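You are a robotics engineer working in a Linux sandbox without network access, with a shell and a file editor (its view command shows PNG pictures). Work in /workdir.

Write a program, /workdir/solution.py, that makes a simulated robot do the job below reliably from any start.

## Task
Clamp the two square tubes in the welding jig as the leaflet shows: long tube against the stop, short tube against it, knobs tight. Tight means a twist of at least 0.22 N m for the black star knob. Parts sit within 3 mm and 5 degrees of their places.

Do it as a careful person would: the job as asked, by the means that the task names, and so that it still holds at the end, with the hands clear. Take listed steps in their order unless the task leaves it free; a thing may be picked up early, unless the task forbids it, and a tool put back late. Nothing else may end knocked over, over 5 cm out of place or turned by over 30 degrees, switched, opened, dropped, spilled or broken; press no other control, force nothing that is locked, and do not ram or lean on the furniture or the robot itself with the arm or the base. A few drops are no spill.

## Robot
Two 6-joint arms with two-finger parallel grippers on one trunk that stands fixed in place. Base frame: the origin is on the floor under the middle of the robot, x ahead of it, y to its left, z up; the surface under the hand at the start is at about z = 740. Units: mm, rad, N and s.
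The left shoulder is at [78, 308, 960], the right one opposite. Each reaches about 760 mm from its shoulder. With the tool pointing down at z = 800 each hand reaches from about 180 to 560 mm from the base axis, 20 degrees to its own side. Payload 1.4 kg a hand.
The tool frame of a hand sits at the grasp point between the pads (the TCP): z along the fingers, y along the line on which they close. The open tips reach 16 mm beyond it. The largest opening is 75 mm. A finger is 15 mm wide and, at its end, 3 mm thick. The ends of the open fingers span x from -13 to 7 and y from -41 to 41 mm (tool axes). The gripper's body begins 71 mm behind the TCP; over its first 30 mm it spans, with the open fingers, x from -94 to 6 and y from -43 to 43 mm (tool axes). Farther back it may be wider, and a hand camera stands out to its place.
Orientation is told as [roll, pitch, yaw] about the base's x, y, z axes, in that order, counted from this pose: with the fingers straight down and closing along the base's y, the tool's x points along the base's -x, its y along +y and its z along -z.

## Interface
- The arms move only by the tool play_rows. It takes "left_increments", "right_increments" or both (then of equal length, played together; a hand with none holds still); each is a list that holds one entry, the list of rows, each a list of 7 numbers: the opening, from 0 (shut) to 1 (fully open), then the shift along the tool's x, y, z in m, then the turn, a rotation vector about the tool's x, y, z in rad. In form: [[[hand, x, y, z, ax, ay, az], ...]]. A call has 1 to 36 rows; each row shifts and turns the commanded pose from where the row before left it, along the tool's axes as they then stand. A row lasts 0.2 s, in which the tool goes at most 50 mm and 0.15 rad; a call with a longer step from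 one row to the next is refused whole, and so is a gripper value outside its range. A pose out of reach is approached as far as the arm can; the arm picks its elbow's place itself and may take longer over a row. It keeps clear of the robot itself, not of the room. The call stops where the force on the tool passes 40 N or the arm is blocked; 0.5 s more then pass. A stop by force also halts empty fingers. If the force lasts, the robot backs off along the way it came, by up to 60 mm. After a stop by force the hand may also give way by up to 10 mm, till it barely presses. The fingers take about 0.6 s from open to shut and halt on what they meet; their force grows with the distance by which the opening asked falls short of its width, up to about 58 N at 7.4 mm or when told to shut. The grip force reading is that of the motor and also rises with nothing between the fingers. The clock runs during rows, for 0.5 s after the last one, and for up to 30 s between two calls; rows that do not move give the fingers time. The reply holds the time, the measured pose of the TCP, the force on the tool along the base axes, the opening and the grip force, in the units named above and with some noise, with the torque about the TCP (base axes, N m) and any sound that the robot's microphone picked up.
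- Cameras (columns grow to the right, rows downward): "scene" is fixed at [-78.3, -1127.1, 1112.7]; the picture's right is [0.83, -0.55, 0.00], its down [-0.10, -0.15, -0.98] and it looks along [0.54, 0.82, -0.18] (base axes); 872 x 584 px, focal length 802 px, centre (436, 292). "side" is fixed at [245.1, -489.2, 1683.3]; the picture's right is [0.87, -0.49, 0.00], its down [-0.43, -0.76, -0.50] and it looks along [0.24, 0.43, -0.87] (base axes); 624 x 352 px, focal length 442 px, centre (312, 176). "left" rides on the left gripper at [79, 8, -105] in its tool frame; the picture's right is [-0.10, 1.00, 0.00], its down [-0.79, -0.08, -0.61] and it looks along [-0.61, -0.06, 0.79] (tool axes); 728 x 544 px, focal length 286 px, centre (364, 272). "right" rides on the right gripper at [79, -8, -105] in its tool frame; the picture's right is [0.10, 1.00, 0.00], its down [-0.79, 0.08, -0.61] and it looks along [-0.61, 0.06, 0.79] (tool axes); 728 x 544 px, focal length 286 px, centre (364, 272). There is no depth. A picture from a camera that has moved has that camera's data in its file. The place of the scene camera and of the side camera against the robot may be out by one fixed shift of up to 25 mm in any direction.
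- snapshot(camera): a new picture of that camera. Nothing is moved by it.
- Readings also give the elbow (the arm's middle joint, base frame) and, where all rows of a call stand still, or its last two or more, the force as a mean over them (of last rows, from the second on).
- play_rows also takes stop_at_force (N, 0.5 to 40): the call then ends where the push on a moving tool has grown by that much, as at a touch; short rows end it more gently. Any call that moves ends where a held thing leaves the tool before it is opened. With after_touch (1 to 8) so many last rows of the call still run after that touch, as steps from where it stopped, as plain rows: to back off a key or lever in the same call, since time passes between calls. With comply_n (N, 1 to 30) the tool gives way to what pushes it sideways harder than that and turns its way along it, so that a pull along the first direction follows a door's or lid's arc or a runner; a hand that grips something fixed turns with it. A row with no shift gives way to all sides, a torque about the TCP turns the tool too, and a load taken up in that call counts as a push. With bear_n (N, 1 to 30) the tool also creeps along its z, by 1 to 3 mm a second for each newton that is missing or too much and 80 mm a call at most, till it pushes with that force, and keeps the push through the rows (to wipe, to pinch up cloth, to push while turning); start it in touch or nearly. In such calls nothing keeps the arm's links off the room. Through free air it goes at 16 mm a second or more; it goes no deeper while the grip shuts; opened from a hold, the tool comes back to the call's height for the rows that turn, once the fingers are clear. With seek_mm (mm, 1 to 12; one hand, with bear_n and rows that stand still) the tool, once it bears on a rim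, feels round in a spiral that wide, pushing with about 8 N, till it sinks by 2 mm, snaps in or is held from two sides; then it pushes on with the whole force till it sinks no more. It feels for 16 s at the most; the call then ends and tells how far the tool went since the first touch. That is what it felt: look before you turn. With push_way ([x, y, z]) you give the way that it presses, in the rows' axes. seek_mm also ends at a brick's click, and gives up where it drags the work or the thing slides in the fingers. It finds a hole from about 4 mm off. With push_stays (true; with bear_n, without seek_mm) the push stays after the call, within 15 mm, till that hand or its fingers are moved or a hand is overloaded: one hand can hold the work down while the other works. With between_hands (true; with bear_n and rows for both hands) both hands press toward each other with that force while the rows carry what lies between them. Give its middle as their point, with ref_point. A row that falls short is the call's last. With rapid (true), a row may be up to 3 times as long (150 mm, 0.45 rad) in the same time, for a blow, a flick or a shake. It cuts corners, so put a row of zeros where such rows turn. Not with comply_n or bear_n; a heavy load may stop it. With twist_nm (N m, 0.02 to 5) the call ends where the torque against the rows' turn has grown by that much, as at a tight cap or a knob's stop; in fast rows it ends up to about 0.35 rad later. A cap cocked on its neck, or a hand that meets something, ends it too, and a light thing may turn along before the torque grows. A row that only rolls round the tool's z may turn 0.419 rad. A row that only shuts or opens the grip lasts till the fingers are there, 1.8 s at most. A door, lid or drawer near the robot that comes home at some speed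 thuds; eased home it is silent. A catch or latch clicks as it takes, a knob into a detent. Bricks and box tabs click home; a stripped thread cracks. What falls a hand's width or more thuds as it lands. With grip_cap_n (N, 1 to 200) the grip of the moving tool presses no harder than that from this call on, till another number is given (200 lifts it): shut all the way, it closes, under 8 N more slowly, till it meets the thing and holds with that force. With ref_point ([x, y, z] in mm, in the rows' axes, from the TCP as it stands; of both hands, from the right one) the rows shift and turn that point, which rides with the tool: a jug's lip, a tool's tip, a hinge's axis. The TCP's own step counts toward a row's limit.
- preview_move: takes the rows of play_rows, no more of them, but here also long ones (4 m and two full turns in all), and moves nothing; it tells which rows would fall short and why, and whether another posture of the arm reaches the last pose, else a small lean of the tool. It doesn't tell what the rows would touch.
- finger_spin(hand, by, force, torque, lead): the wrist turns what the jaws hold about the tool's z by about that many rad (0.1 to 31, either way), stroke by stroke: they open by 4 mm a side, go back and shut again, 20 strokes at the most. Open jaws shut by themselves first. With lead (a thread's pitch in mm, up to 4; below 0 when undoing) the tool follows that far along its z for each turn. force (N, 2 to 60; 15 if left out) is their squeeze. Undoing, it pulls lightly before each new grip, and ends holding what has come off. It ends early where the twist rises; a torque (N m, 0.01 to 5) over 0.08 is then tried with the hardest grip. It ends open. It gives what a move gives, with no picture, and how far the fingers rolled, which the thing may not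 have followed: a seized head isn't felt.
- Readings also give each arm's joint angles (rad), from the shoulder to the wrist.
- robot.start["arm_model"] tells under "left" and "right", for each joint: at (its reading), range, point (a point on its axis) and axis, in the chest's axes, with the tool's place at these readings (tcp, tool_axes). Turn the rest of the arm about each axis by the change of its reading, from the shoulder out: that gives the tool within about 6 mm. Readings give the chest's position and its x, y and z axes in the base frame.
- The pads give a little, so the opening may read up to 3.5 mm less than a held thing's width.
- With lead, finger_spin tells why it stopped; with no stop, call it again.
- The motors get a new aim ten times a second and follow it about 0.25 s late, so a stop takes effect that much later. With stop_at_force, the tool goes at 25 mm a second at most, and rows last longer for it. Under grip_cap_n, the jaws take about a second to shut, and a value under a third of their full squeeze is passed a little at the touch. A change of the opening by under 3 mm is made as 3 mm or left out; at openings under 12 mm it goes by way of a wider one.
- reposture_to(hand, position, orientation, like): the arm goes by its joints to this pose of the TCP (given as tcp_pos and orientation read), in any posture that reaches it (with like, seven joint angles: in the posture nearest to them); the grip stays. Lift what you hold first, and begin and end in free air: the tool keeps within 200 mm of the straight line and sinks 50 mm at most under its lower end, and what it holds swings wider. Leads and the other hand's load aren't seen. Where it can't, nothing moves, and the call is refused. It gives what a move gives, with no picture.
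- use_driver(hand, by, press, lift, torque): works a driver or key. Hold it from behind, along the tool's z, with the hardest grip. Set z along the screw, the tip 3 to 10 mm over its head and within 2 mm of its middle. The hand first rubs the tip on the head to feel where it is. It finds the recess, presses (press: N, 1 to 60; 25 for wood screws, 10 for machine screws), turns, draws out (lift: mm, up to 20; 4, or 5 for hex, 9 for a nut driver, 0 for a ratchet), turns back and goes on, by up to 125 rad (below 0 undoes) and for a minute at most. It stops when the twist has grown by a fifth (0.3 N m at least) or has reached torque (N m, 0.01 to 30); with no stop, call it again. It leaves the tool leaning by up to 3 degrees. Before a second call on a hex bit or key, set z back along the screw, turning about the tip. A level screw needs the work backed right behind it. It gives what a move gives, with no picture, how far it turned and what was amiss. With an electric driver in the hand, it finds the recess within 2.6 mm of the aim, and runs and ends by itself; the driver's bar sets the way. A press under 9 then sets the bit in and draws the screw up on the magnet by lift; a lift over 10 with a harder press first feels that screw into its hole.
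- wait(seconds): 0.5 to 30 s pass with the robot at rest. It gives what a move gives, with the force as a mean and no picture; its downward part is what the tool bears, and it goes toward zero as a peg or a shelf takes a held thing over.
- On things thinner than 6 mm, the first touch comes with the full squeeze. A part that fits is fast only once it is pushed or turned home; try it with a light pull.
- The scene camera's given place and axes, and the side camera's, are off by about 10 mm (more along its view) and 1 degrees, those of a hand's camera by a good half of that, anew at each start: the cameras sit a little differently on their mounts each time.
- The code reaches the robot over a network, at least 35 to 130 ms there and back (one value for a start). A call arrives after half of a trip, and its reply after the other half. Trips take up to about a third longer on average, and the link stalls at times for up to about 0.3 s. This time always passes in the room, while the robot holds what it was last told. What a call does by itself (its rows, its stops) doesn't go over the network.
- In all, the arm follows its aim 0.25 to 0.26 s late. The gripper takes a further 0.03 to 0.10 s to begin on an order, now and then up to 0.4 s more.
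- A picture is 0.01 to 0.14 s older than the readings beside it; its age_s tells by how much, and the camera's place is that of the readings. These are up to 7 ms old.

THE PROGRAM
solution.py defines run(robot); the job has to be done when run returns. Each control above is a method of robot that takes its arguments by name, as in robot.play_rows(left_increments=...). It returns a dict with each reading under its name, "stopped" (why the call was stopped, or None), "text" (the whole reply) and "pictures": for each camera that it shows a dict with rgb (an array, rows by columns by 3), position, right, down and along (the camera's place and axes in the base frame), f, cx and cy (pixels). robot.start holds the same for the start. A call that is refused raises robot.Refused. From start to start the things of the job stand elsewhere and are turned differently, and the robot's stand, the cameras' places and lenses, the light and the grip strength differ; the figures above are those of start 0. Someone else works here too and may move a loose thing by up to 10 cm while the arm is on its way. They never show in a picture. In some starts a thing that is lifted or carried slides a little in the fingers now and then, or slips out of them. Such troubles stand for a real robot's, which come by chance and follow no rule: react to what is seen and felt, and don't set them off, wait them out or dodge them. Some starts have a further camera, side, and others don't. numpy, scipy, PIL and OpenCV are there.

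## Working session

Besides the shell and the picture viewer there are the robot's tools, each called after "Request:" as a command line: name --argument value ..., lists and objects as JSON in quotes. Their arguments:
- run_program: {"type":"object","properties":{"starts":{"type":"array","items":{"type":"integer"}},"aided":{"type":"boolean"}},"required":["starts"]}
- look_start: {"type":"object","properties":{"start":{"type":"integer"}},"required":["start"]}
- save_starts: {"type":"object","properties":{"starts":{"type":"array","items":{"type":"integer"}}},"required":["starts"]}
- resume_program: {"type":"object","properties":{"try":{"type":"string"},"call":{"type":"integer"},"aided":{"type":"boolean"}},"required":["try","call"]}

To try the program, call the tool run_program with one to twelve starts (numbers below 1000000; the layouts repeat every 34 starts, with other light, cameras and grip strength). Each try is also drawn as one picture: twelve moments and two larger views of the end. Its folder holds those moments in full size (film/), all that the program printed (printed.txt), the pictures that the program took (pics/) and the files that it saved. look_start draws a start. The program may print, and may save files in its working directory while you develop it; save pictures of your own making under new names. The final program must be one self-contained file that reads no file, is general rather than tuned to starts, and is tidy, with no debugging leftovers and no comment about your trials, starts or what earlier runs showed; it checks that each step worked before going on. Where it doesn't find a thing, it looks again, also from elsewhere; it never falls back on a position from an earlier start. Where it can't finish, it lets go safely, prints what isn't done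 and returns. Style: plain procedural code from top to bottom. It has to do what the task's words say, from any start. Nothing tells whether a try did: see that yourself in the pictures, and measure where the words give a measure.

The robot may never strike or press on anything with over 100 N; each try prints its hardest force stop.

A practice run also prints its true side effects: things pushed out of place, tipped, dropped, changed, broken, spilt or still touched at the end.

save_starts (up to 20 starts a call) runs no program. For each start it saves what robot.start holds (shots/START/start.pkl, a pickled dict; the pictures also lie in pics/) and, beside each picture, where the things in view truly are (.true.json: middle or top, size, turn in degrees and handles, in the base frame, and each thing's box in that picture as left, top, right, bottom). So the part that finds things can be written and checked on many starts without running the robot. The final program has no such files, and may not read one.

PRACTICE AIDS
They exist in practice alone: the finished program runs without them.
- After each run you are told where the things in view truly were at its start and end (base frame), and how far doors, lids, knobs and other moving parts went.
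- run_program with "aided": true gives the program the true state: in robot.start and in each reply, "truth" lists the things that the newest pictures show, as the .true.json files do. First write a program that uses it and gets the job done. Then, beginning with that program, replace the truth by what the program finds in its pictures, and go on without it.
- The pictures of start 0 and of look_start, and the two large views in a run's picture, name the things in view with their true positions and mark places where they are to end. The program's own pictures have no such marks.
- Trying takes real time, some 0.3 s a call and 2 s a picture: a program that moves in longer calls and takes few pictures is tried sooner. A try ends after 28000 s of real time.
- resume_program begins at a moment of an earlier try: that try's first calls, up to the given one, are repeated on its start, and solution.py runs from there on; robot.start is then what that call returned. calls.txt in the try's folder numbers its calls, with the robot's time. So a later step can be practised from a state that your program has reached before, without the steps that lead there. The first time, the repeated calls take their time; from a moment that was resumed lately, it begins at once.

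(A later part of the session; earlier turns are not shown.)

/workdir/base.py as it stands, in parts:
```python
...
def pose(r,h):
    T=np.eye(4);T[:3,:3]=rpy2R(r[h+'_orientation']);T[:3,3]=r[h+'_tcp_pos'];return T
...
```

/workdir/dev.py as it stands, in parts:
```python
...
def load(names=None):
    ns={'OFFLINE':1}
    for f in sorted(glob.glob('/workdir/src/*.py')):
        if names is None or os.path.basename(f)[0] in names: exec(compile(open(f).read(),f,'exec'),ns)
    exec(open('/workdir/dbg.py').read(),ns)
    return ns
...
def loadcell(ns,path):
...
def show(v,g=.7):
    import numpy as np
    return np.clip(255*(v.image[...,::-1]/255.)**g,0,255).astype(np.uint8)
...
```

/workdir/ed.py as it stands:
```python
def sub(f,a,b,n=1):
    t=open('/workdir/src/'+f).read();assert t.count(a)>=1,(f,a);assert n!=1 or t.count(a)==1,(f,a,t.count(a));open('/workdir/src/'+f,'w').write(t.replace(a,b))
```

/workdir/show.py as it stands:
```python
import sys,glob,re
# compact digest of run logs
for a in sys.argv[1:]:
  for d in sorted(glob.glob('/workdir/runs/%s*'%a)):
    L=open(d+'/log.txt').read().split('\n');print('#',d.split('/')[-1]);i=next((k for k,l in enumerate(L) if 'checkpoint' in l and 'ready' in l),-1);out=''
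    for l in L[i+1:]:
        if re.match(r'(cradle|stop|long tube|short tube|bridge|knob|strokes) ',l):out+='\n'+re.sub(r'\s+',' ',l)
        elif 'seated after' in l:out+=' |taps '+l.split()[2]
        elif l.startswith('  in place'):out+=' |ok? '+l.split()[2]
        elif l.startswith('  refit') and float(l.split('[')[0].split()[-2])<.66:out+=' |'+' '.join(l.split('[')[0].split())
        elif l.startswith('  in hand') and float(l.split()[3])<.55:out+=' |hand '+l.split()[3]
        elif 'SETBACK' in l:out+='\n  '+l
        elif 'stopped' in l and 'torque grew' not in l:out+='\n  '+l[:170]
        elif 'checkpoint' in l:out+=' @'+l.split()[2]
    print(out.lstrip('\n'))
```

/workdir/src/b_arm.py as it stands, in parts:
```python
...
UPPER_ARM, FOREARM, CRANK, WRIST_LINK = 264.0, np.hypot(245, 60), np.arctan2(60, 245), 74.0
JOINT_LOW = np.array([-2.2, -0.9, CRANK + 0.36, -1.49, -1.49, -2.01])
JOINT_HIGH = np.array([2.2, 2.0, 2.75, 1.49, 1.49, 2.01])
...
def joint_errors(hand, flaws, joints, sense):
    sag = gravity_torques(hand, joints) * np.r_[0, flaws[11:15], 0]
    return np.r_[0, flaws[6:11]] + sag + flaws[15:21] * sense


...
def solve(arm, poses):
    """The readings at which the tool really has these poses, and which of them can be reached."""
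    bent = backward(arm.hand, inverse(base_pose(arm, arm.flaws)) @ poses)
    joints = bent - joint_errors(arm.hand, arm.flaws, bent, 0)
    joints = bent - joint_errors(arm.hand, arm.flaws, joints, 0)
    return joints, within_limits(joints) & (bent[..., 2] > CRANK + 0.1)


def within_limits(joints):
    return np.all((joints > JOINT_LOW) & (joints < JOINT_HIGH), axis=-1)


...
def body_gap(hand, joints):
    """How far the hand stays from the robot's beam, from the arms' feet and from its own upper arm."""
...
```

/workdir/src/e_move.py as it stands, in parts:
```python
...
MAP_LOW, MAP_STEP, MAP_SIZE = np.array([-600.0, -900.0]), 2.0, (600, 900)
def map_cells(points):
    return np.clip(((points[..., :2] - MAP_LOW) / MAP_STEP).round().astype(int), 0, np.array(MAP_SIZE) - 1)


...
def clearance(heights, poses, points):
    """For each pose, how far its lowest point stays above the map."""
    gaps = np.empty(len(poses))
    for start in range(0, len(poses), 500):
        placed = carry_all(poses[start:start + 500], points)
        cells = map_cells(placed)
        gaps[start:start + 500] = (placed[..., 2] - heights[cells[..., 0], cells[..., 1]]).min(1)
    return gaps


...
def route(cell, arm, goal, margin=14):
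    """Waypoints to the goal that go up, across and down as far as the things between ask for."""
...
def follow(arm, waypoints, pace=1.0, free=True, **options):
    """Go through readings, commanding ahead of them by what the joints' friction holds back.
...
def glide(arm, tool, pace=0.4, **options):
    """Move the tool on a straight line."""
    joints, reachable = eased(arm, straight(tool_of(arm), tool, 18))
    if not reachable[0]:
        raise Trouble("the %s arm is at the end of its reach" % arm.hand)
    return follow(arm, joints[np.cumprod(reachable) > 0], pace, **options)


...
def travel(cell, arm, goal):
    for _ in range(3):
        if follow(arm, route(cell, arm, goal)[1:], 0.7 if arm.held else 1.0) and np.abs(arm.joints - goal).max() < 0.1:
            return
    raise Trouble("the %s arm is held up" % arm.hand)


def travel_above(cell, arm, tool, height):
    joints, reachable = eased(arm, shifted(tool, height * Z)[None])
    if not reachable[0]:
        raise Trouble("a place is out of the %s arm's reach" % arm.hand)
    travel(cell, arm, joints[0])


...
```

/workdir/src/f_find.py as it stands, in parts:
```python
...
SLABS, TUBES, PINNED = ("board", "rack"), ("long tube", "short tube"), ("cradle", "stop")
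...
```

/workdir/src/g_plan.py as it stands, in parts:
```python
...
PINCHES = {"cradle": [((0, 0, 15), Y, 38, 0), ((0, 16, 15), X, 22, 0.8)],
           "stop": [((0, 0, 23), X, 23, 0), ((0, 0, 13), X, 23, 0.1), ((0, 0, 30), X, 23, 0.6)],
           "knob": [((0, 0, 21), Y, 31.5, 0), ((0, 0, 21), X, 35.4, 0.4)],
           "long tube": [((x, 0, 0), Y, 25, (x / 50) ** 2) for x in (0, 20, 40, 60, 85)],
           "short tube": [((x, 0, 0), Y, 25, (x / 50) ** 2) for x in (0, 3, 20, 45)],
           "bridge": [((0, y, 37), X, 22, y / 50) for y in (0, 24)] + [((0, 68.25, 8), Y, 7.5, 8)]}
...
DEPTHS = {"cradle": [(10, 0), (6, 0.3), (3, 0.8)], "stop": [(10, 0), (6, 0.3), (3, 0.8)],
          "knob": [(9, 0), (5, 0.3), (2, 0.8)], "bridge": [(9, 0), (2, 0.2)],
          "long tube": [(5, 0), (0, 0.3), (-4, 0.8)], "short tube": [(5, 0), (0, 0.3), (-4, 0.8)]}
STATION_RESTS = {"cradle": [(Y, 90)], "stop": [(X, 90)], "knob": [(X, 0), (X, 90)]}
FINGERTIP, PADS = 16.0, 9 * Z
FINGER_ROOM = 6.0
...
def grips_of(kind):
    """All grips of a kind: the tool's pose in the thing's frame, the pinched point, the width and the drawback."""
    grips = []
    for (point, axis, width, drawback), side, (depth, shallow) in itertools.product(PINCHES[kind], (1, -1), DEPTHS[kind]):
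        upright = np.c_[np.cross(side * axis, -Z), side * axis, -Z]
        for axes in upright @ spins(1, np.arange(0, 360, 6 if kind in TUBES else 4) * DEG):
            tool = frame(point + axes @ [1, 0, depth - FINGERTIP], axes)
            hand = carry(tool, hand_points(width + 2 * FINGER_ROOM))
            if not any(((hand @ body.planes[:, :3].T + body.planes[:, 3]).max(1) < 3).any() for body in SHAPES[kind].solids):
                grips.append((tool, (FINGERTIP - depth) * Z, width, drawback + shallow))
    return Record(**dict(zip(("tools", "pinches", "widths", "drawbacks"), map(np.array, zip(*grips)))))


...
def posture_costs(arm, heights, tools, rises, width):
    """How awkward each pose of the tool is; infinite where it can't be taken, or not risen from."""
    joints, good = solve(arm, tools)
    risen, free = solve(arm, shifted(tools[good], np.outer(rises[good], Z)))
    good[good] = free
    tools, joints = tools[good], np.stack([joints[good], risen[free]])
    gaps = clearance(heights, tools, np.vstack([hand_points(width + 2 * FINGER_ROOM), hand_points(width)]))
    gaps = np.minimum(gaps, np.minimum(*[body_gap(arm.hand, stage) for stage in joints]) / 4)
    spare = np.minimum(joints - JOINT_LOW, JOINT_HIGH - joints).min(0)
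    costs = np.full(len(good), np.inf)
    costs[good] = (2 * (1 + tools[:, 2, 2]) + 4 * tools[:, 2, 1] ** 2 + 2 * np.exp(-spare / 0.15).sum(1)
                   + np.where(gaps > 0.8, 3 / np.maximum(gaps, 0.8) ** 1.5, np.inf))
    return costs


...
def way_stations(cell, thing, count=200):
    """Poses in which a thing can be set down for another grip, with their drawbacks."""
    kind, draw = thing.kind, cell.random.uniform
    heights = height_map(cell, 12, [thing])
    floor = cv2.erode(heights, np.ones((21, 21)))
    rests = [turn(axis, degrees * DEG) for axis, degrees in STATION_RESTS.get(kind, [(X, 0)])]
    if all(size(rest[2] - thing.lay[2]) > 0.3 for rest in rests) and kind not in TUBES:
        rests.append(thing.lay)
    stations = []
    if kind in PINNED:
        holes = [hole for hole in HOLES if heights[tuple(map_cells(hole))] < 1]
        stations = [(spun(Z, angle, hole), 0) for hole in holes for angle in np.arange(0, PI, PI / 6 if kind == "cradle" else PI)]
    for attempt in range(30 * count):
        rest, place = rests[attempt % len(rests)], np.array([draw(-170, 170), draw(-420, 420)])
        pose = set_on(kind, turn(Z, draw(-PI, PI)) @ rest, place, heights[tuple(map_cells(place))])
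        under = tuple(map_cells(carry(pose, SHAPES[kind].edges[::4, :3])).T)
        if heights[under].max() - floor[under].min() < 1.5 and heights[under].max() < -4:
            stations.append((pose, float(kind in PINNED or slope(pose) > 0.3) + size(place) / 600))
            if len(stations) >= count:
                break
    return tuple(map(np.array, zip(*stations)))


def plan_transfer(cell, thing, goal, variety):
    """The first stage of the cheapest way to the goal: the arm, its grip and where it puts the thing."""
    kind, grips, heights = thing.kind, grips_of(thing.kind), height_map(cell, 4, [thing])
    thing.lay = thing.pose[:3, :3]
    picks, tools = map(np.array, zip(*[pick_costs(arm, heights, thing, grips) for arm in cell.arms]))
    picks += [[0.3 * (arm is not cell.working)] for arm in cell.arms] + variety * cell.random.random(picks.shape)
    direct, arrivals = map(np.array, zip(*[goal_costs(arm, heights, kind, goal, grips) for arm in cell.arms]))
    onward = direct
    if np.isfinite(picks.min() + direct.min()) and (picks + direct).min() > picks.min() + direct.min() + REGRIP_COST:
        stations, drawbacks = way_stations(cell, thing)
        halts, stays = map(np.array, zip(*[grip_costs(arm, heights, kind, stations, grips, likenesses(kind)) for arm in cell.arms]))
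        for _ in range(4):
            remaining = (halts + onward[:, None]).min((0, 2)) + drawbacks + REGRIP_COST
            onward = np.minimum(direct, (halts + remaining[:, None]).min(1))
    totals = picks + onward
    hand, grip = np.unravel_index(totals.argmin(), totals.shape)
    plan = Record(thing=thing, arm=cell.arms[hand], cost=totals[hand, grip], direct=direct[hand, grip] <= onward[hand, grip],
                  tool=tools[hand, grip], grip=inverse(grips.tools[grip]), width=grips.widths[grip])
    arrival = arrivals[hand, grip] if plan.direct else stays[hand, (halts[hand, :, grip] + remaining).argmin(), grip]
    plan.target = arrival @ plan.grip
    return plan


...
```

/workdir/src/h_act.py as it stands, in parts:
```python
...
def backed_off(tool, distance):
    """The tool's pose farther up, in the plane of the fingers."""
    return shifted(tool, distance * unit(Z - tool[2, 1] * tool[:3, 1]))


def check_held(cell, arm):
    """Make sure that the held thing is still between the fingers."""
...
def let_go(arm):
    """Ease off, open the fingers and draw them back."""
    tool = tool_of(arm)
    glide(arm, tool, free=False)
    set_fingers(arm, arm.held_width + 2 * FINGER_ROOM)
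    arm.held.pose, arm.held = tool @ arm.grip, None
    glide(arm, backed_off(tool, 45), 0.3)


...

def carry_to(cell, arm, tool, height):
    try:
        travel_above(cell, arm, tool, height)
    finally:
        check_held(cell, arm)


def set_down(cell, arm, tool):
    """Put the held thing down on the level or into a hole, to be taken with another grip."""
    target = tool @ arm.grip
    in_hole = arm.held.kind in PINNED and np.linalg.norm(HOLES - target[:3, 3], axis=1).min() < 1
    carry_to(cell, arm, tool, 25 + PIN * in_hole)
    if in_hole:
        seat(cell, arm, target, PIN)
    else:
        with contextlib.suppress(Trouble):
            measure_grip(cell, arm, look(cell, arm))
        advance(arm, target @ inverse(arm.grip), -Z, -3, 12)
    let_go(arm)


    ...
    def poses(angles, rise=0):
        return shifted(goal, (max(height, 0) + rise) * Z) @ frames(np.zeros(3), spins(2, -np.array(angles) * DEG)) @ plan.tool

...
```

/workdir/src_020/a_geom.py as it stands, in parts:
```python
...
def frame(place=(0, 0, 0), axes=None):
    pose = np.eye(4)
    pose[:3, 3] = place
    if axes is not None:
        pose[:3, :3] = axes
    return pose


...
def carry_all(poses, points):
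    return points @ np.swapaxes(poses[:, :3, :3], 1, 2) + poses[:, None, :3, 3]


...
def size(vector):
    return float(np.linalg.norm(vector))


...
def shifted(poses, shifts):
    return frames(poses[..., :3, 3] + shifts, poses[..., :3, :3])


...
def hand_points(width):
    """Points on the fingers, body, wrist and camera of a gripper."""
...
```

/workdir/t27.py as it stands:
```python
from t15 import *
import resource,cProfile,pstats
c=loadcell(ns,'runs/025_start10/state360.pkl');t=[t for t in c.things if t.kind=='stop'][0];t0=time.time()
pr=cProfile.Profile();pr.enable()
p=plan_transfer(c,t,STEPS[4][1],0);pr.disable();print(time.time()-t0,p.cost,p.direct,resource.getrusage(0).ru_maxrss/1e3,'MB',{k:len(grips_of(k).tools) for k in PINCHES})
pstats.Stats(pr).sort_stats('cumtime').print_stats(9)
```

View /workdir/o.png

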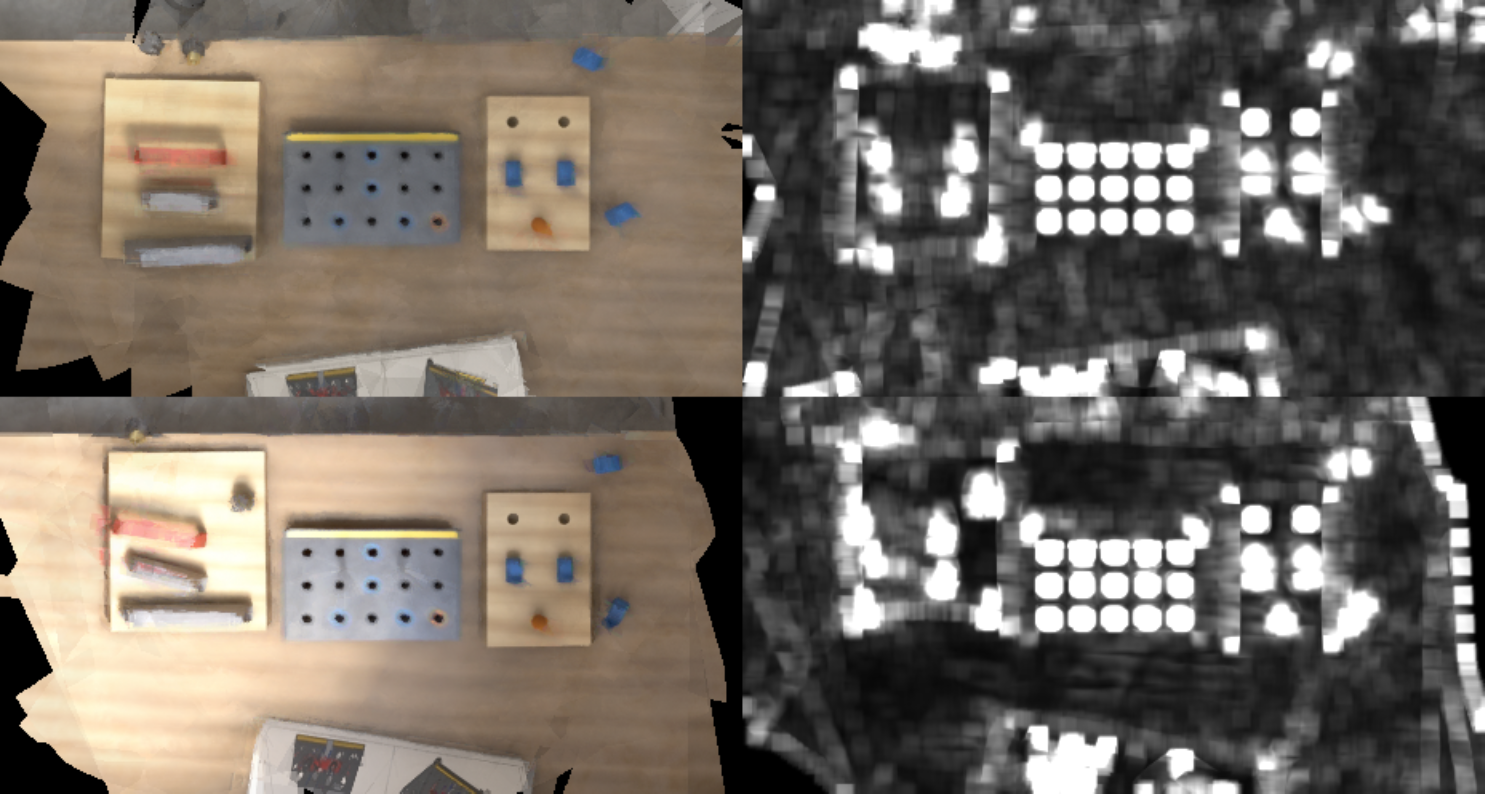

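```bash
cd /workdir && ls runs/025_start10 | head -30; tail -5 runs/025_start10/printed.txt; tail -5 runs/025_start10/calls.txt; grep checkpoint runs/025_start10/log.txt; ls -la --time-style=full-iso runs/025_start10/*.pkl runs/025_start10/*.txt; grep -h checkpoint runs/025_start14/log.txt; grep -h ready runs/025*/log.txt
```

```text
calls.txt
film
film.png
log.txt
pics
printed.txt
solution.py
state105.pkl
state114.pkl
state272.pkl
state293.pkl
state320.pkl
state334.pkl
state360.pkl
Trying again: the cradle slipped out of the fingers
356 622.2 s play_rows
357 623.4 s play_rows
358 624.5 s play_rows
359 626.7 s play_rows
360 626.8 s snapshot
== checkpoint 105 ready t 161.8 84.5 views 51 cpu 41.52
== checkpoint 114 stage t 207.9 84.5 views 52 cpu 43.45
== checkpoint 272 cradle t 469.5 436.1 views 123 cpu 79.98
== checkpoint 293 cradle t 512.8 436.1 views 126 cpu 86.76
== checkpoint 320 cradle t 560.7 436.1 views 130 cpu 93.23
== checkpoint 334 stage t 589.2 436.1 views 132 cpu 99.22
== checkpoint 360 cradle t 626.7 436.1 views 136 cpu 99.91
-rw-r--r-- 1 agent agent  7607 1970-01-01 00:00:00.000000000 +0000 runs/025_start10/calls.txt
-rw-r--r-- 1 agent agent 10491 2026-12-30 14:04:04.013165252 +0000 runs/025_start10/log.txt
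-rw-r--r-- 1 agent agent    52 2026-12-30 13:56:18.801145630 +0000 runs/025_start10/printed.txt
-rw-r--r-- 1 agent agent 20437 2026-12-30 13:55:43.580725039 +0000 runs/025_start10/state105.pkl
-rw-r--r-- 1 agent agent 20802 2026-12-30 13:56:20.134845175 +0000 runs/025_start10/state114.pkl
-rw-r--r-- 1 agent agent 21120 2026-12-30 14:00:51.340674856 +0000 runs/025_start10/state272.pkl
-rw-r--r-- 1 agent agent 21120 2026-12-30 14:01:50.266803554 +0000 runs/025_start10/state293.pkl
-rw-r--r-- 1 agent agent 21120 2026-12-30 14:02:39.499921528 +0000 runs/025_start10/state320.pkl
-rw-r--r-- 1 agent agent 21120 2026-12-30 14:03:19.939149152 +0000 runs/025_start10/state334.pkl
-rw-r--r-- 1 agent agent 21120 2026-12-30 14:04:04.017165252 +0000 runs/025_start10/state360.pkl
== checkpoint 214 ready t 259.2 332.8 views 105 cpu 65.47
== checkpoint 235 cradle t 381.5 351.1 views 108 cpu 67.18
== checkpoint 255 cradle t 411.2 351.1 views 111 cpu 68.48
== checkpoint 277 cradle t 443.7 351.1 views 114 cpu 69.44
== checkpoint 297 cradle t 477.0 351.1 views 117 cpu 70.2
== checkpoint 349 stop t 544.2 351.1 views 126 cpu 73.4
== checkpoint 366 stage t 560.3 586.1 views 128 cpu 86.02
== checkpoint 395 long tube t 636.1 590.9 views 131 cpu 87.32
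== checkpoint 422 short tube t 642.8 686.0 views 134 cpu 89.87
== checkpoint 449 bridge t 642.8 723.1 views 138 cpu 90.59
== checkpoint 666 knob t 1192.5 896.4 views 196 cpu 107.87
== checkpoint 105 ready t 161.8 84.5 views 51 cpu 41.52
== checkpoint 105 ready t 152.3 76.3 views 51 cpu 43.95
== checkpoint 214 ready t 266.9 351.6 views 105 cpu 62.95
== checkpoint 105 ready t 148.3 77.0 views 51 cpu 41.17
== checkpoint 214 ready t 259.2 332.8 views 105 cpu 65.47
== checkpoint 105 ready t 157.5 81.1 views 51 cpu 43.84
== checkpoint 105 ready t 158.9 84.8 views 51 cpu 48.4
== checkpoint 105 ready t 149.2 78.6 views 51 cpu 38.54
== checkpoint 105 ready t 151.4 81.8 views 51 cpu 40.16
== checkpoint 215 ready t 354.2 277.4 views 105 cpu 64.63
== checkpoint 214 ready t 274.6 349.1 views 105 cpu 57.32
== checkpoint 105 ready t 146.8 75.7 views 51 cpu 40.52
```

```bash
cd /workdir && python3 show.py 025_start16 | tail -22; grep -n -A14 "^bridge.*VIA" runs/025_start16/log.txt | head -40; ls runs/025_start16/film; cat runs/025_start16/calls.txt | sed -n 405,440p | tr '\n' ';'
```

```text
cradle left 0.99 direct 38 tilt [ 3.83 -0.64] [-186.5 345.4 -9.93] 0.66 |taps 1 |ok? 0.73 @166
cradle left 2.24 direct 38 tilt [-42.81 -0.32] [185. 312.2 -9.87] 1.23 |taps 1 |ok? 0.87 @186
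stop left 0.31 direct 23 tilt [-12.15 -0.78] [ 60.4 259.26 -7.59] 0.8 |taps 1 |ok? 0.92 @207
long tube right 2.05 direct 25 tilt [-41.88 0.69] [ 83.55 -307.63 5.2 ] 0.7 |taps 1 |ok? 0.86 |ok? 0.77 @239
short tube right 2.82 direct 25 tilt [-18.49 1.29] [ 18.08 -306.48 5.62] 1.38 |taps 1 |ok? 0.85 @268
bridge right 1.53 direct 22.0 tilt [-32.04 0.28] [ -31.07 -312.75 -7.55] 0.29
    stopped: stopped in row 5 (right hand): the held thing left the tool; the commanded pose is now the measured one []
  SETBACK the bridge slipped out of the fingers @277
bridge right 18.22 VIA 7.5 tilt [-42.11 0.35] [ -26.7 -300.95 3.47] 90.11 @430
bridge right 1.71 direct 22.0 tilt [-23.97 0.88] [ 7.6 -370.53 -10.21] 0.88 |refit bridge 0.39 259
  SETBACK the bridge is no longer where it was @432
bridge right 17.29 VIA 7.5 tilt [-40.65 -0.27] [ 11.41 -381.99 3.78] 88.65 @455
bridge right 1.8 direct 22.0 tilt [-24.09 0.92] [ -28.07 -357.9 -9.14] 0.93 |refit bridge 0.39 177
  SETBACK the bridge is no longer where it was @457
bridge right 18.03 VIA 7.5 tilt [-40.71 -0.12] [ -22.79 -370.87 3.31] 88.71 @479
bridge right 1.85 direct 22.0 tilt [-31.62 0.51] [ 10.3 -396.32 -9.47] 0.63 |refit bridge 0.34 248
  SETBACK the bridge is no longer where it was @481
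bridge right 19.26 VIA 7.5 tilt [-42.19 -0.56] [ 10.56 -404.78 4.01] 90.19 @504
bridge right 1.72 direct 22.0 tilt [-23.62 0.52] [ -20.73 -370.03 -10.24] 0.65 |refit bridge 0.33 170
  SETBACK the bridge is no longer where it was @506
bridge right 28.49 VIA 7.5 tilt [-42.07 11.32] [ -21.77 -378.71 5.13] 90.07
  SETBACK the right arm is at the end of its reach @520
182:bridge right 18.22 VIA 7.5 tilt [-42.11   0.35] [ -26.7  -300.95    3.47] 90.11
183-  refit bridge 0.87 267 [ 1.15  0.21 -1.2   0.39 -0.27  0.3 ]
184-  at grip [-0.45  0.55  0.86 -0.12 -0.22  0.36] [-0.3  0.1  0.2] slant 0.0
185-  closed [-0.33  0.63  0.94 -0.14 -0.36  0.23] 7.8 [-0.2  0.9  0.4] 52.8
186-  in hand None 0.87 223 [ 1.55  0.04  1.03 -0.18  0.55 -0.56] width 7.8
187-    stage -3.0 [-0.27 -0.75  1.17 -0.65  0.29  0.61] [-0.6  1.2 -2.4]
188-    stage 2.0 [ 0.61 -0.61 -1.15 -0.43 -0.21  0.71] [ 0.1  0.3 -1.3]
189-    stage 7.0 [ 1.49  1.7  -1.76  0.42  0.01  0.23] [-0.5 -0.3  1. ]
190-    stage 12.0 [ 1.8   2.25 -2.33  0.82  0.3   0.21] [-2.2 -0.5  3.2]
191-== checkpoint 430 stage t 609.8 724.6 views 145 cpu 81.16
192-bridge right 1.71 direct 22.0 tilt [-23.97   0.88] [   7.6  -370.53  -10.21] 0.88
193-  refit bridge 0.39 259 [ 1.26  0.03  0.27 -2.23 -1.25  0.67]
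194-SETBACK the bridge is no longer where it was
195-== checkpoint 432 stage t 609.8 729.3 views 146 cpu 81.53
196-  refit board 0.94 417 [ 0.75 -0.27  0.14 -0.06  0.2  -0.04]
--
198:bridge right 17.29 VIA 7.5 tilt [-40.65  -0.27] [  11.41 -381.99    3.78] 88.65
199-  refit bridge 0.8 262 [-0.65  1.1  -1.67 -3.5  -0.53 -0.48]
200-  at grip [ 0.47  0.31  1.8  -0.04 -0.14 -0.17] [-0.1  0.   0.2] slant 0.0
201-  closed [ 0.06 -0.09  0.35 -0.01 -0.21  0.14] 7.5 [-0.9  0.2  1.5] 52.9
202-  in hand None 0.83 223 [ 1.89  0.14  4.9  -0.13  1.8  -0.75] width 7.5
203-    stage -3.0 [-0.08 -0.22 -0.29 -0.83 -0.15  0.57] [ 0.1  1.  -1.7]
204-    stage 2.0 [ 0.37  0.03 -1.29 -0.37 -0.16  0.13] [-0.6  0.1 -0.7]
205-    stage 7.0 [ 0.49  0.56 -1.88 -0.01 -0.   -0.12] [-1.4 -0.2  1.7]
206-    stage 12.0 [ 0.94  1.25 -1.94  0.9   0.2  -0.24] [-0.5 -0.8  2.2]
207-== checkpoint 455 stage t 609.8 772.1 views 152 cpu 86.8
208-bridge right 1.8 direct 22.0 tilt [-24.09   0.92] [ -28.07 -357.9    -9.14] 0.93
209-  refit bridge 0.39 177 [-9.12  2.78  0.13  0.24 -0.76  1.41]
210-SETBACK the bridge is no longer where it was
211-== checkpoint 457 stage t 609.8 776.9 views 153 cpu 87.26
212-  refit board 0.94 421 [ 0.17 -0.06 -0.18 -0.   -0.03  0.08]
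--
214:bridge right 18.03 VIA 7.5 tilt [-40.71  -0.12] [ -22.79 -370.87    3.31] 88.71
215-  refit bridge 0.85 246 [-0.24  0.95 -1.33 -2.86 -0.3  -0.33]
216-  at grip [ 0.13 -0.45  0.71 -0.09  0.23 -0.14] [ 0.9 -0.6  0. ] slant 0.0
217-  closed [ 0.51 -0.43  0.13  0.12 -0.08 -0.1 ] 7.8 [0.9 1.1 1.6] 52.9
218-  in hand None 0.88 237 [ 1.97 -0.14  3.08  0.08  1.58 -0.45] width 7.8
219-    stage -3.0 [-0.1   1.87  0.3  -0.55  0.58  0.22] [ 0.4  0.3 -0.8]
220-    stage 2.0 [ 0.62  2.42 -0.82 -0.05  0.45  0.03] [-1.4  1.  -0.9]
221-    stage 7.0 [ 0.78  2.97 -1.32  0.51  0.36 -0.19] [-0.8 -0.7  1.4]
00_0s.png
01_37s.png
02_61s.png
03_105s.png
04_134s.png
05_232s.png
06_295s.png
07_411s.png
08_512s.png
09_702s.png
10_823s.png
11_931s.png
405 672.1 s snapshot;406 674.9 s play_rows;407 675.0 s snapshot;408 677.1 s play_rows;409 677.2 s snapshot;410 679.7 s play_rows;411 679.8 s snapshot;412 683.8 s play_rows;413 683.9 s snapshot;414 686.7 s play_rows;415 686.8 s snapshot;416 700.7 s play_rows;417 700.9 s snapshot;418 702.4 s play_rows;419 703.8 s play_rows;420 705.0 s play_rows;421 706.8 s play_rows;422 713.1 s play_rows;423 713.2 s snapshot;424 715.6 s play_rows;425 717.0 s play_rows;426 718.5 s play_rows;427 719.9 s play_rows;428 721.1 s play_rows;429 722.4 s play_rows;430 724.6 s play_rows;431 729.3 s play_rows;432 729.4 s snapshot;433 732.0 s play_rows;434 732.0 s snapshot;435 734.7 s play_rows;436 734.8 s snapshot;437 737.0 s play_rows;438 737.1 s snapshot;439 740.0 s play_rows;440 740.0 s snapshot;
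```

```bash
cd /workdir && sed -n 158,182p runs/025_start16/log.txt; ls runs/025_start16/pics | wc -l;  ls runs/025_start16/pics | grep -E "png" | sed -n 1,4p; python3 - <<'E'
from dev import *
ns=load();globals().update(ns)
c=loadcell(ns,'runs/025_start16/cell.pkl')
cv2.imwrite('o.png',np.hstack([show(c.views[i]) for i in (144,145)]))
E
```

```text
shove right 1.48 [ 0.    0.34 -0.94] [-1.  0.  0.]
  shoved [ 2.73  0.67  0.43 -0.53  2.31  0.37] [-4.1 -1.6  0.8]
  plate 0.9 126 [ 2.14 -2.48 -0.33  0.05 -0.02 -0.23]
  in place 0.85 124 [ 1.03  0.14 -0.31 -0.93 -1.8  -1.63] 7.63
== checkpoint 268 short tube t 364.3 468.5 views 74 cpu 62.27
bridge right 1.53 direct 22.0 tilt [-32.04   0.28] [ -31.07 -312.75   -7.55] 0.29
  refit bridge 0.91 177 [ 0.55 -0.14 -1.2   0.5  -0.1  -0.06]
  at grip [ 0.69  0.09  0.36 -0.07 -0.22 -0.11] [-0.4  0.3 -0.2] slant 0.0
  closed [ 0.37  0.29 -0.14 -0.08 -0.23 -0.12] 21.4 [-0.6  0.2  1.2] 53.5
  stopped: stopped in row 5 (right hand): the held thing left the tool; the commanded pose is now the measured one []
SETBACK the bridge slipped out of the fingers
== checkpoint 277 stage t 364.3 484.7 views 75 cpu 62.81
   cand bridge [ -36.35 -102.46] score 0.24 119 tint 0.0 [ -10.64 -106.46   -1.31] 170.29
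   cand bridge [   3.65 -114.96] score 0.34 106 tint 0.0 [  -6.86 -105.8     0.04] 162.91
   cand bridge [-63.85 -97.46] score 0.24 476 tint -0.02 [-37.91 -59.03  20.64] 178.32
  refit rack 0.89 303 [ 0.3  -0.55 -0.21  0.23 -0.11 -0.2 ]
   cand bridge [ -76.35 -259.96] score 0.26 543 tint 0.51 [ -66.33 -254.84   12.75] 178.58
   cand bridge [ 211.15 -149.96] score 0.38 1294 tint 0.0 [ 232.91 -163.78   -3.28] 175.86
   cand bridge [218.65 -94.96] score 0.31 1778 tint -0.0 [ 234.91 -112.73  -13.77] 94.36
  refit board 0.86 376 [-0.85  0.3  -0.32  0.18 -0.19  0.01]
  refit rack 0.88 337 [-0.72  0.58 -0.34 -0.13  0.14  0.25]
  refit knob 0.74 656 [-0.56  0.8   0.43  0.94  5.19 -2.79]
  refit knob 0.76 647 [-1.13  0.32  2.25 -0.01 -0.85  0.63]
   cand bridge [ -60. -320.] score 0.88 2042 tint 1.2 [ -44.41 -311.28    2.17] 90.11
bridge right 18.22 VIA 7.5 tilt [-42.11   0.35] [ -26.7  -300.95    3.47] 90.11
352
000_left.png
000_right.png
000_scene.png
000_side.png
```

View /workdir/o.png

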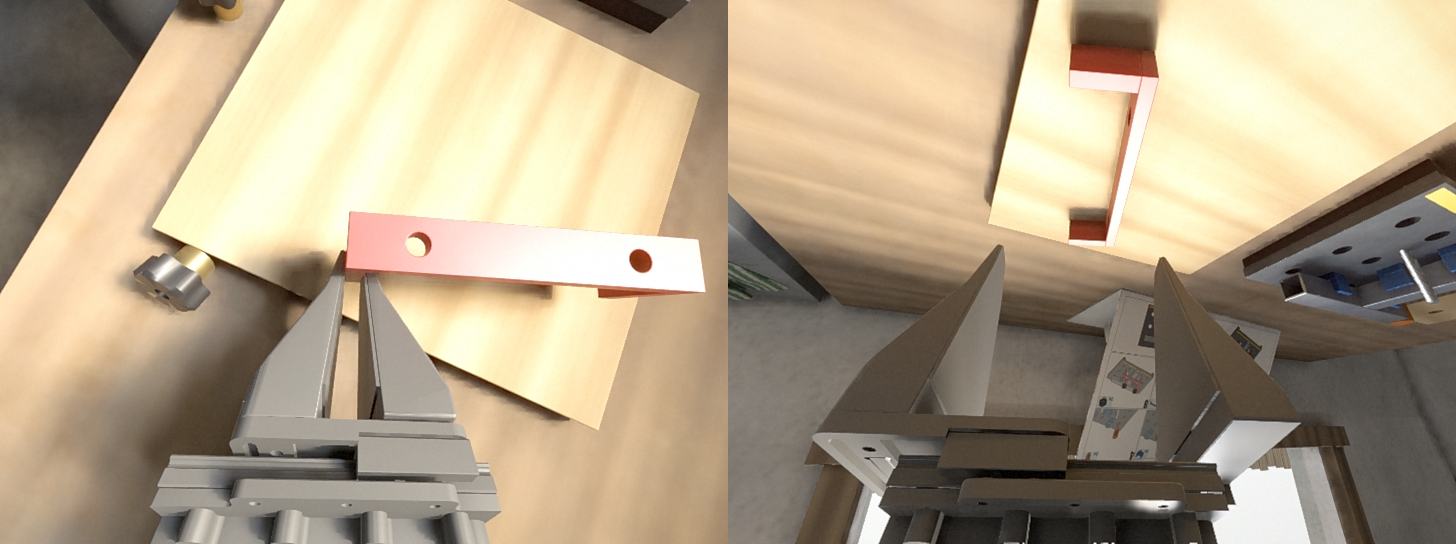

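```bash
cd /workdir && cp -r src src_025 && python3 - <<'E'
from ed import sub
sub('e_move.py','''    gaps = np.empty(len(poses))
    for start in range(0, len(poses), 500):
        placed = carry_all(poses[start:start + 500], points)
        cells = map_cells(placed)
        gaps[start:start + 500] = (placed[..., 2] - heights[cells[..., 0], cells[..., 1]]).min(1)
    return gaps
''','''    gaps, points = np.empty(len(poses)), np.c_[points, np.ones(len(points))].T.astype(np.float32)
    on_map = (np.linalg.inv(frame([*MAP_LOW, 0], np.diag([MAP_STEP, MAP_STEP, 1]))) @ poses).astype(np.float32)
    for start in range(0, len(poses), 100):
        rows, columns, levels = (on_map[start:start + 100, axis] @ points for axis in range(3))
        under = cv2.remap(heights, columns, rows, cv2.INTER_NEAREST, borderMode=cv2.BORDER_REPLICATE)
        gaps[start:start + 100] = (levels - under).min(1)
    return gaps
''')
sub('e_move.py','''        if follow(arm, route(cell, arm, goal)[1:], 0.7 if arm.held else 1.0) and np.abs(arm.joints - goal).max() < 0.1:
            return
''','''        unhindered = follow(arm, route(cell, arm, goal)[1:], 0.7 if arm.held else 1.0)
        if arm.held:
            check_held(cell, arm)
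        if unhindered and np.abs(arm.joints - goal).max() < 0.1:
            return
''')
sub('h_act.py','''def carry_to(cell, arm, tool, height):
    try:
        travel_above(cell, arm, tool, height)
    finally:
        check_held(cell, arm)


''','')
sub('h_act.py','carry_to(cell, arm, tool, 25','travel_above(cell, arm, tool, 25')
sub('i_job.py','carry_to(cell','travel_above(cell')
sub('g_plan.py','''    for (point, axis, width, drawback), side, (depth, shallow) in itertools.product(PINCHES[kind], (1, -1), DEPTHS[kind]):
        upright = np.c_[np.cross(side * axis, -Z), side * axis, -Z]
''','''    pinches = PINCHES[kind] + [(point, -axis, *rest) for point, axis, *rest in PINCHES[kind] if any(point[:2])]
    for (point, axis, width, drawback), (depth, shallow) in itertools.product(pinches, DEPTHS[kind]):
        upright = np.c_[np.cross(axis, -Z), axis, -Z]
''')
sub('g_plan.py','''STATION_RESTS = {"cradle": [(Y, 90)], "stop": [(X, 90)], "knob": [(X, 0), (X, 90)]}''',
'''STATION_RESTS = {"cradle": [(Y, 90), (X, 52)], "stop": [(X, 90)], "knob": [(X, 0), (X, 90), (X, 0), (X, 68)],
                 "bridge": [(X, 0), (X, 0), (Y, 90)]}''')
sub('g_plan.py','''    if all(size(rest[2] - thing.lay[2]) > 0.3 for rest in rests) and kind not in TUBES:
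        rests.append(thing.lay)
''','')
sub('g_plan.py','''    thing.lay = thing.pose[:3, :3]
''','')
sub('h_act.py','''    arm.held.pose, arm.held = tool @ arm.grip, None
    glide(arm, backed_off(tool, 45), 0.3)
''','''    thing, arm.held = arm.held, None
    thing.pose = tool @ arm.grip
    if thing.kind == "bridge":
        tool = tool @ frame(-30 * Z)
        glide(arm, tool, 0.3)
    glide(arm, backed_off(tool, 45), 0.3)
''')
E
python3 t27.py 2>&1 | cut -c1-150 | head -24
```

```text
13.716957569122314 8.732337223016064 False 246.072 MB {'cradle': 810, 'stop': 810, 'knob': 540, 'long tube': 1194, 'short tube': 1176, 'bridge': 656}
         1066835 function calls in 13.717 seconds

   Ordered by: cumulative time
   List reduced from 201 to 9 due to restriction <9>

   ncalls  tottime  percall  cumtime  percall filename:lineno(function)
        1    0.006    0.006   13.717   13.717 /workdir/src/g_plan.py:127(plan_transfer)
       22    0.167    0.008   13.526    0.615 /workdir/src/g_plan.py:67(grip_costs)
      316    0.095    0.000   12.466    0.039 /workdir/src/g_plan.py:52(posture_costs)
      632    0.092    0.000    7.245    0.011 /workdir/src/b_arm.py:87(solve)
     1264    0.099    0.000    6.655    0.005 /workdir/src/b_arm.py:71(joint_errors)
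     1264    1.045    0.001    6.523    0.005 /workdir/src/b_arm.py:58(gravity_torques)
      632    0.091    0.000    3.429    0.005 /workdir/src/b_arm.py:105(body_gap)
    25769    3.308    0.000    3.308    0.000 {method 'reduce' of 'numpy.ufunc' objects}
     1896    1.724    0.001    3.163    0.002 /workdir/src/b_arm.py:25(linkage)
```

```bash
cd /workdir && python3 - <<'E'
from ed import sub
sub('b_arm.py','''    joints = bent - joint_errors(arm.hand, arm.flaws, bent, 0)
    joints = bent - joint_errors(arm.hand, arm.flaws, joints, 0)
    return joints, within_limits(joints) & (bent[..., 2] > CRANK + 0.1)


def within_limits(joints):
    return np.all((joints > JOINT_LOW) & (joints < JOINT_HIGH), axis=-1)
''','''    joints, near = bent.copy(), (spare_travel(bent).min(-1) > -0.2) & (bent[..., 2] > CRANK + 0.1)
    for _ in range(2):
        joints[near] = bent[near] - joint_errors(arm.hand, arm.flaws, joints[near], 0)
    return joints, near & (spare_travel(joints).min(-1) > 0)


def spare_travel(joints):
    return np.minimum(joints - JOINT_LOW, JOINT_HIGH - joints)
''')
sub('g_plan.py','''    joints, good = solve(arm, tools)
    risen, free = solve(arm, shifted(tools[good], np.outer(rises[good], Z)))
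    good[good] = free
    tools, joints = tools[good], np.stack([joints[good], risen[free]])
    gaps = clearance(heights, tools, np.vstack([hand_points(width + 2 * FINGER_ROOM), hand_points(width)]))
    gaps = np.minimum(gaps, np.minimum(*[body_gap(arm.hand, stage) for stage in joints]) / 4)
    spare = np.minimum(joints - JOINT_LOW, JOINT_HIGH - joints).min(0)
''','''    gaps = clearance(heights, tools, np.vstack([hand_points(width + 2 * FINGER_ROOM), hand_points(width)]))
    good = gaps > 0.8
    joints, reachable = solve(arm, np.stack([tools[good], shifted(tools[good], np.outer(rises[good], Z))]))
    good[good] = reachable.all(0)
    tools, joints = tools[good], joints[:, reachable.all(0)]
    gaps = np.min([gaps[good], *[body_gap(arm.hand, stage) / 4 for stage in joints]], axis=0)
    spare = spare_travel(joints).min(0)
''')
E
grep -n within_limits src/*.py; python3 t27.py 2>&1 | cut -c1-150 | head -24
```

```text
10.559660911560059 8.732337223016064 False 175.216 MB {'cradle': 810, 'stop': 810, 'knob': 540, 'long tube': 1194, 'short tube': 1176, 'bridge': 656}
         774199 function calls in 10.559 seconds

   Ordered by: cumulative time
   List reduced from 201 to 9 due to restriction <9>

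   ncalls  tottime  percall  cumtime  percall filename:lineno(function)
        1    0.006    0.006   10.559   10.559 /workdir/src/g_plan.py:127(plan_transfer)
       22    0.188    0.009   10.362    0.471 /workdir/src/g_plan.py:67(grip_costs)
      316    0.077    0.000    9.271    0.029 /workdir/src/g_plan.py:52(posture_costs)
      338    0.489    0.001    7.486    0.022 /workdir/src/e_move.py:23(clearance)
    59096    3.766    0.000    3.766    0.000 /workdir/src/e_move.py:28(<genexpr>)
    14774    2.975    0.000    2.975    0.000 {remap}
      316    0.041    0.000    0.947    0.003 /workdir/src/b_arm.py:87(solve)
        2    0.002    0.001    0.932    0.466 /workdir/src/g_plan.py:93(pick_costs)
```

```bash
cd /workdir && python3 - <<'E'
from ed import sub
sub('g_plan.py','''    gaps = clearance(heights, tools, np.vstack([hand_points(width + 2 * FINGER_ROOM), hand_points(width)]))
    good = gaps > 0.8
    joints, reachable = solve(arm, np.stack([tools[good], shifted(tools[good], np.outer(rises[good], Z))]))
    good[good] = reachable.all(0)
    tools, joints = tools[good], joints[:, reachable.all(0)]
    gaps = np.min([gaps[good], *[body_gap(arm.hand, stage) / 4 for stage in joints]], axis=0)
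    spare = spare_travel(joints).min(0)
    costs = np.full(len(good), np.inf)
    costs[good] = (2 * (1 + tools[:, 2, 2]) + 4 * tools[:, 2, 1] ** 2 + 2 * np.exp(-spare / 0.15).sum(1)
                   + np.where(gaps > 0.8, 3 / np.maximum(gaps, 0.8) ** 1.5, np.inf))
    return costs
''','''    joints, reachable = solve(arm, tools)
    gaps = np.zeros(len(tools))
    points = np.vstack([hand_points(width + 2 * FINGER_ROOM), hand_points(width)])
    gaps[reachable] = clearance(heights, tools[reachable], points)
    good = gaps > 0.8
    risen, reachable = solve(arm, shifted(tools[good], np.outer(rises[good], Z)))
    tools, joints = tools[good], np.stack([joints[good], risen])
    gaps = np.min([gaps[good], *[body_gap(arm.hand, stage) / 4 for stage in joints]], axis=0)
    costs = np.full(len(good), np.inf)
    costs[good] = (2 * (1 + tools[:, 2, 2]) + 4 * tools[:, 2, 1] ** 2
                   + 2 * np.exp(-spare_travel(joints).min(0) / 0.15).sum(1)
                   + np.where(reachable & (gaps > 0.8), 3 / np.maximum(gaps, 0.8) ** 1.5, np.inf))
    return costs
''')
E
python3 t27.py 2>&1 | cut -c1-150 | head -14; grep -n "cell.views" src/*.py dbg.py
```

```text
5.876985549926758 8.732337223016064 False 177.572 MB {'cradle': 810, 'stop': 810, 'knob': 540, 'long tube': 1194, 'short tube': 1176, 'bridge': 656}
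         1071751 function calls in 5.877 seconds

   Ordered by: cumulative time
   List reduced from 199 to 9 due to restriction <9>

   ncalls  tottime  percall  cumtime  percall filename:lineno(function)
        1    0.006    0.006    5.877    5.877 /workdir/src/g_plan.py:129(plan_transfer)
       22    0.181    0.008    5.687    0.258 /workdir/src/g_plan.py:69(grip_costs)
      316    0.047    0.000    4.598    0.015 /workdir/src/g_plan.py:52(posture_costs)
      632    0.130    0.000    2.805    0.004 /workdir/src/b_arm.py:87(solve)
     1264    0.031    0.000    2.109    0.002 /workdir/src/b_arm.py:71(joint_errors)
     1264    0.297    0.000    2.048    0.002 /workdir/src/b_arm.py:58(gravity_torques)
      338    0.102    0.000    1.016    0.003 /workdir/src/e_move.py:23(clearance)
src/e_move.py:203:    cell.views.append(view)
src/i_job.py:24:    for view in cell.views:
src/i_job.py:28:    detect(cell, cell.views)
dbg.py:14:    pickle.dump(dict(views=[pack_view(v) for v in cell.views[first:]],arms=[dict(plain(a),sightings=[s.__dict__ for s in a.sightings]) for a in cell.arms],
dbg.py:26:    n=cell.arms[0].robot.n;log('== checkpoint',n,tag,'t',cell.arms[0].reply['time_s'],cell.arms[1].reply['time_s'],'views',len(cell.views),'cpu',time.process_time());dump(cell,'state%d.pkl'%n,len(cell.views))
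```

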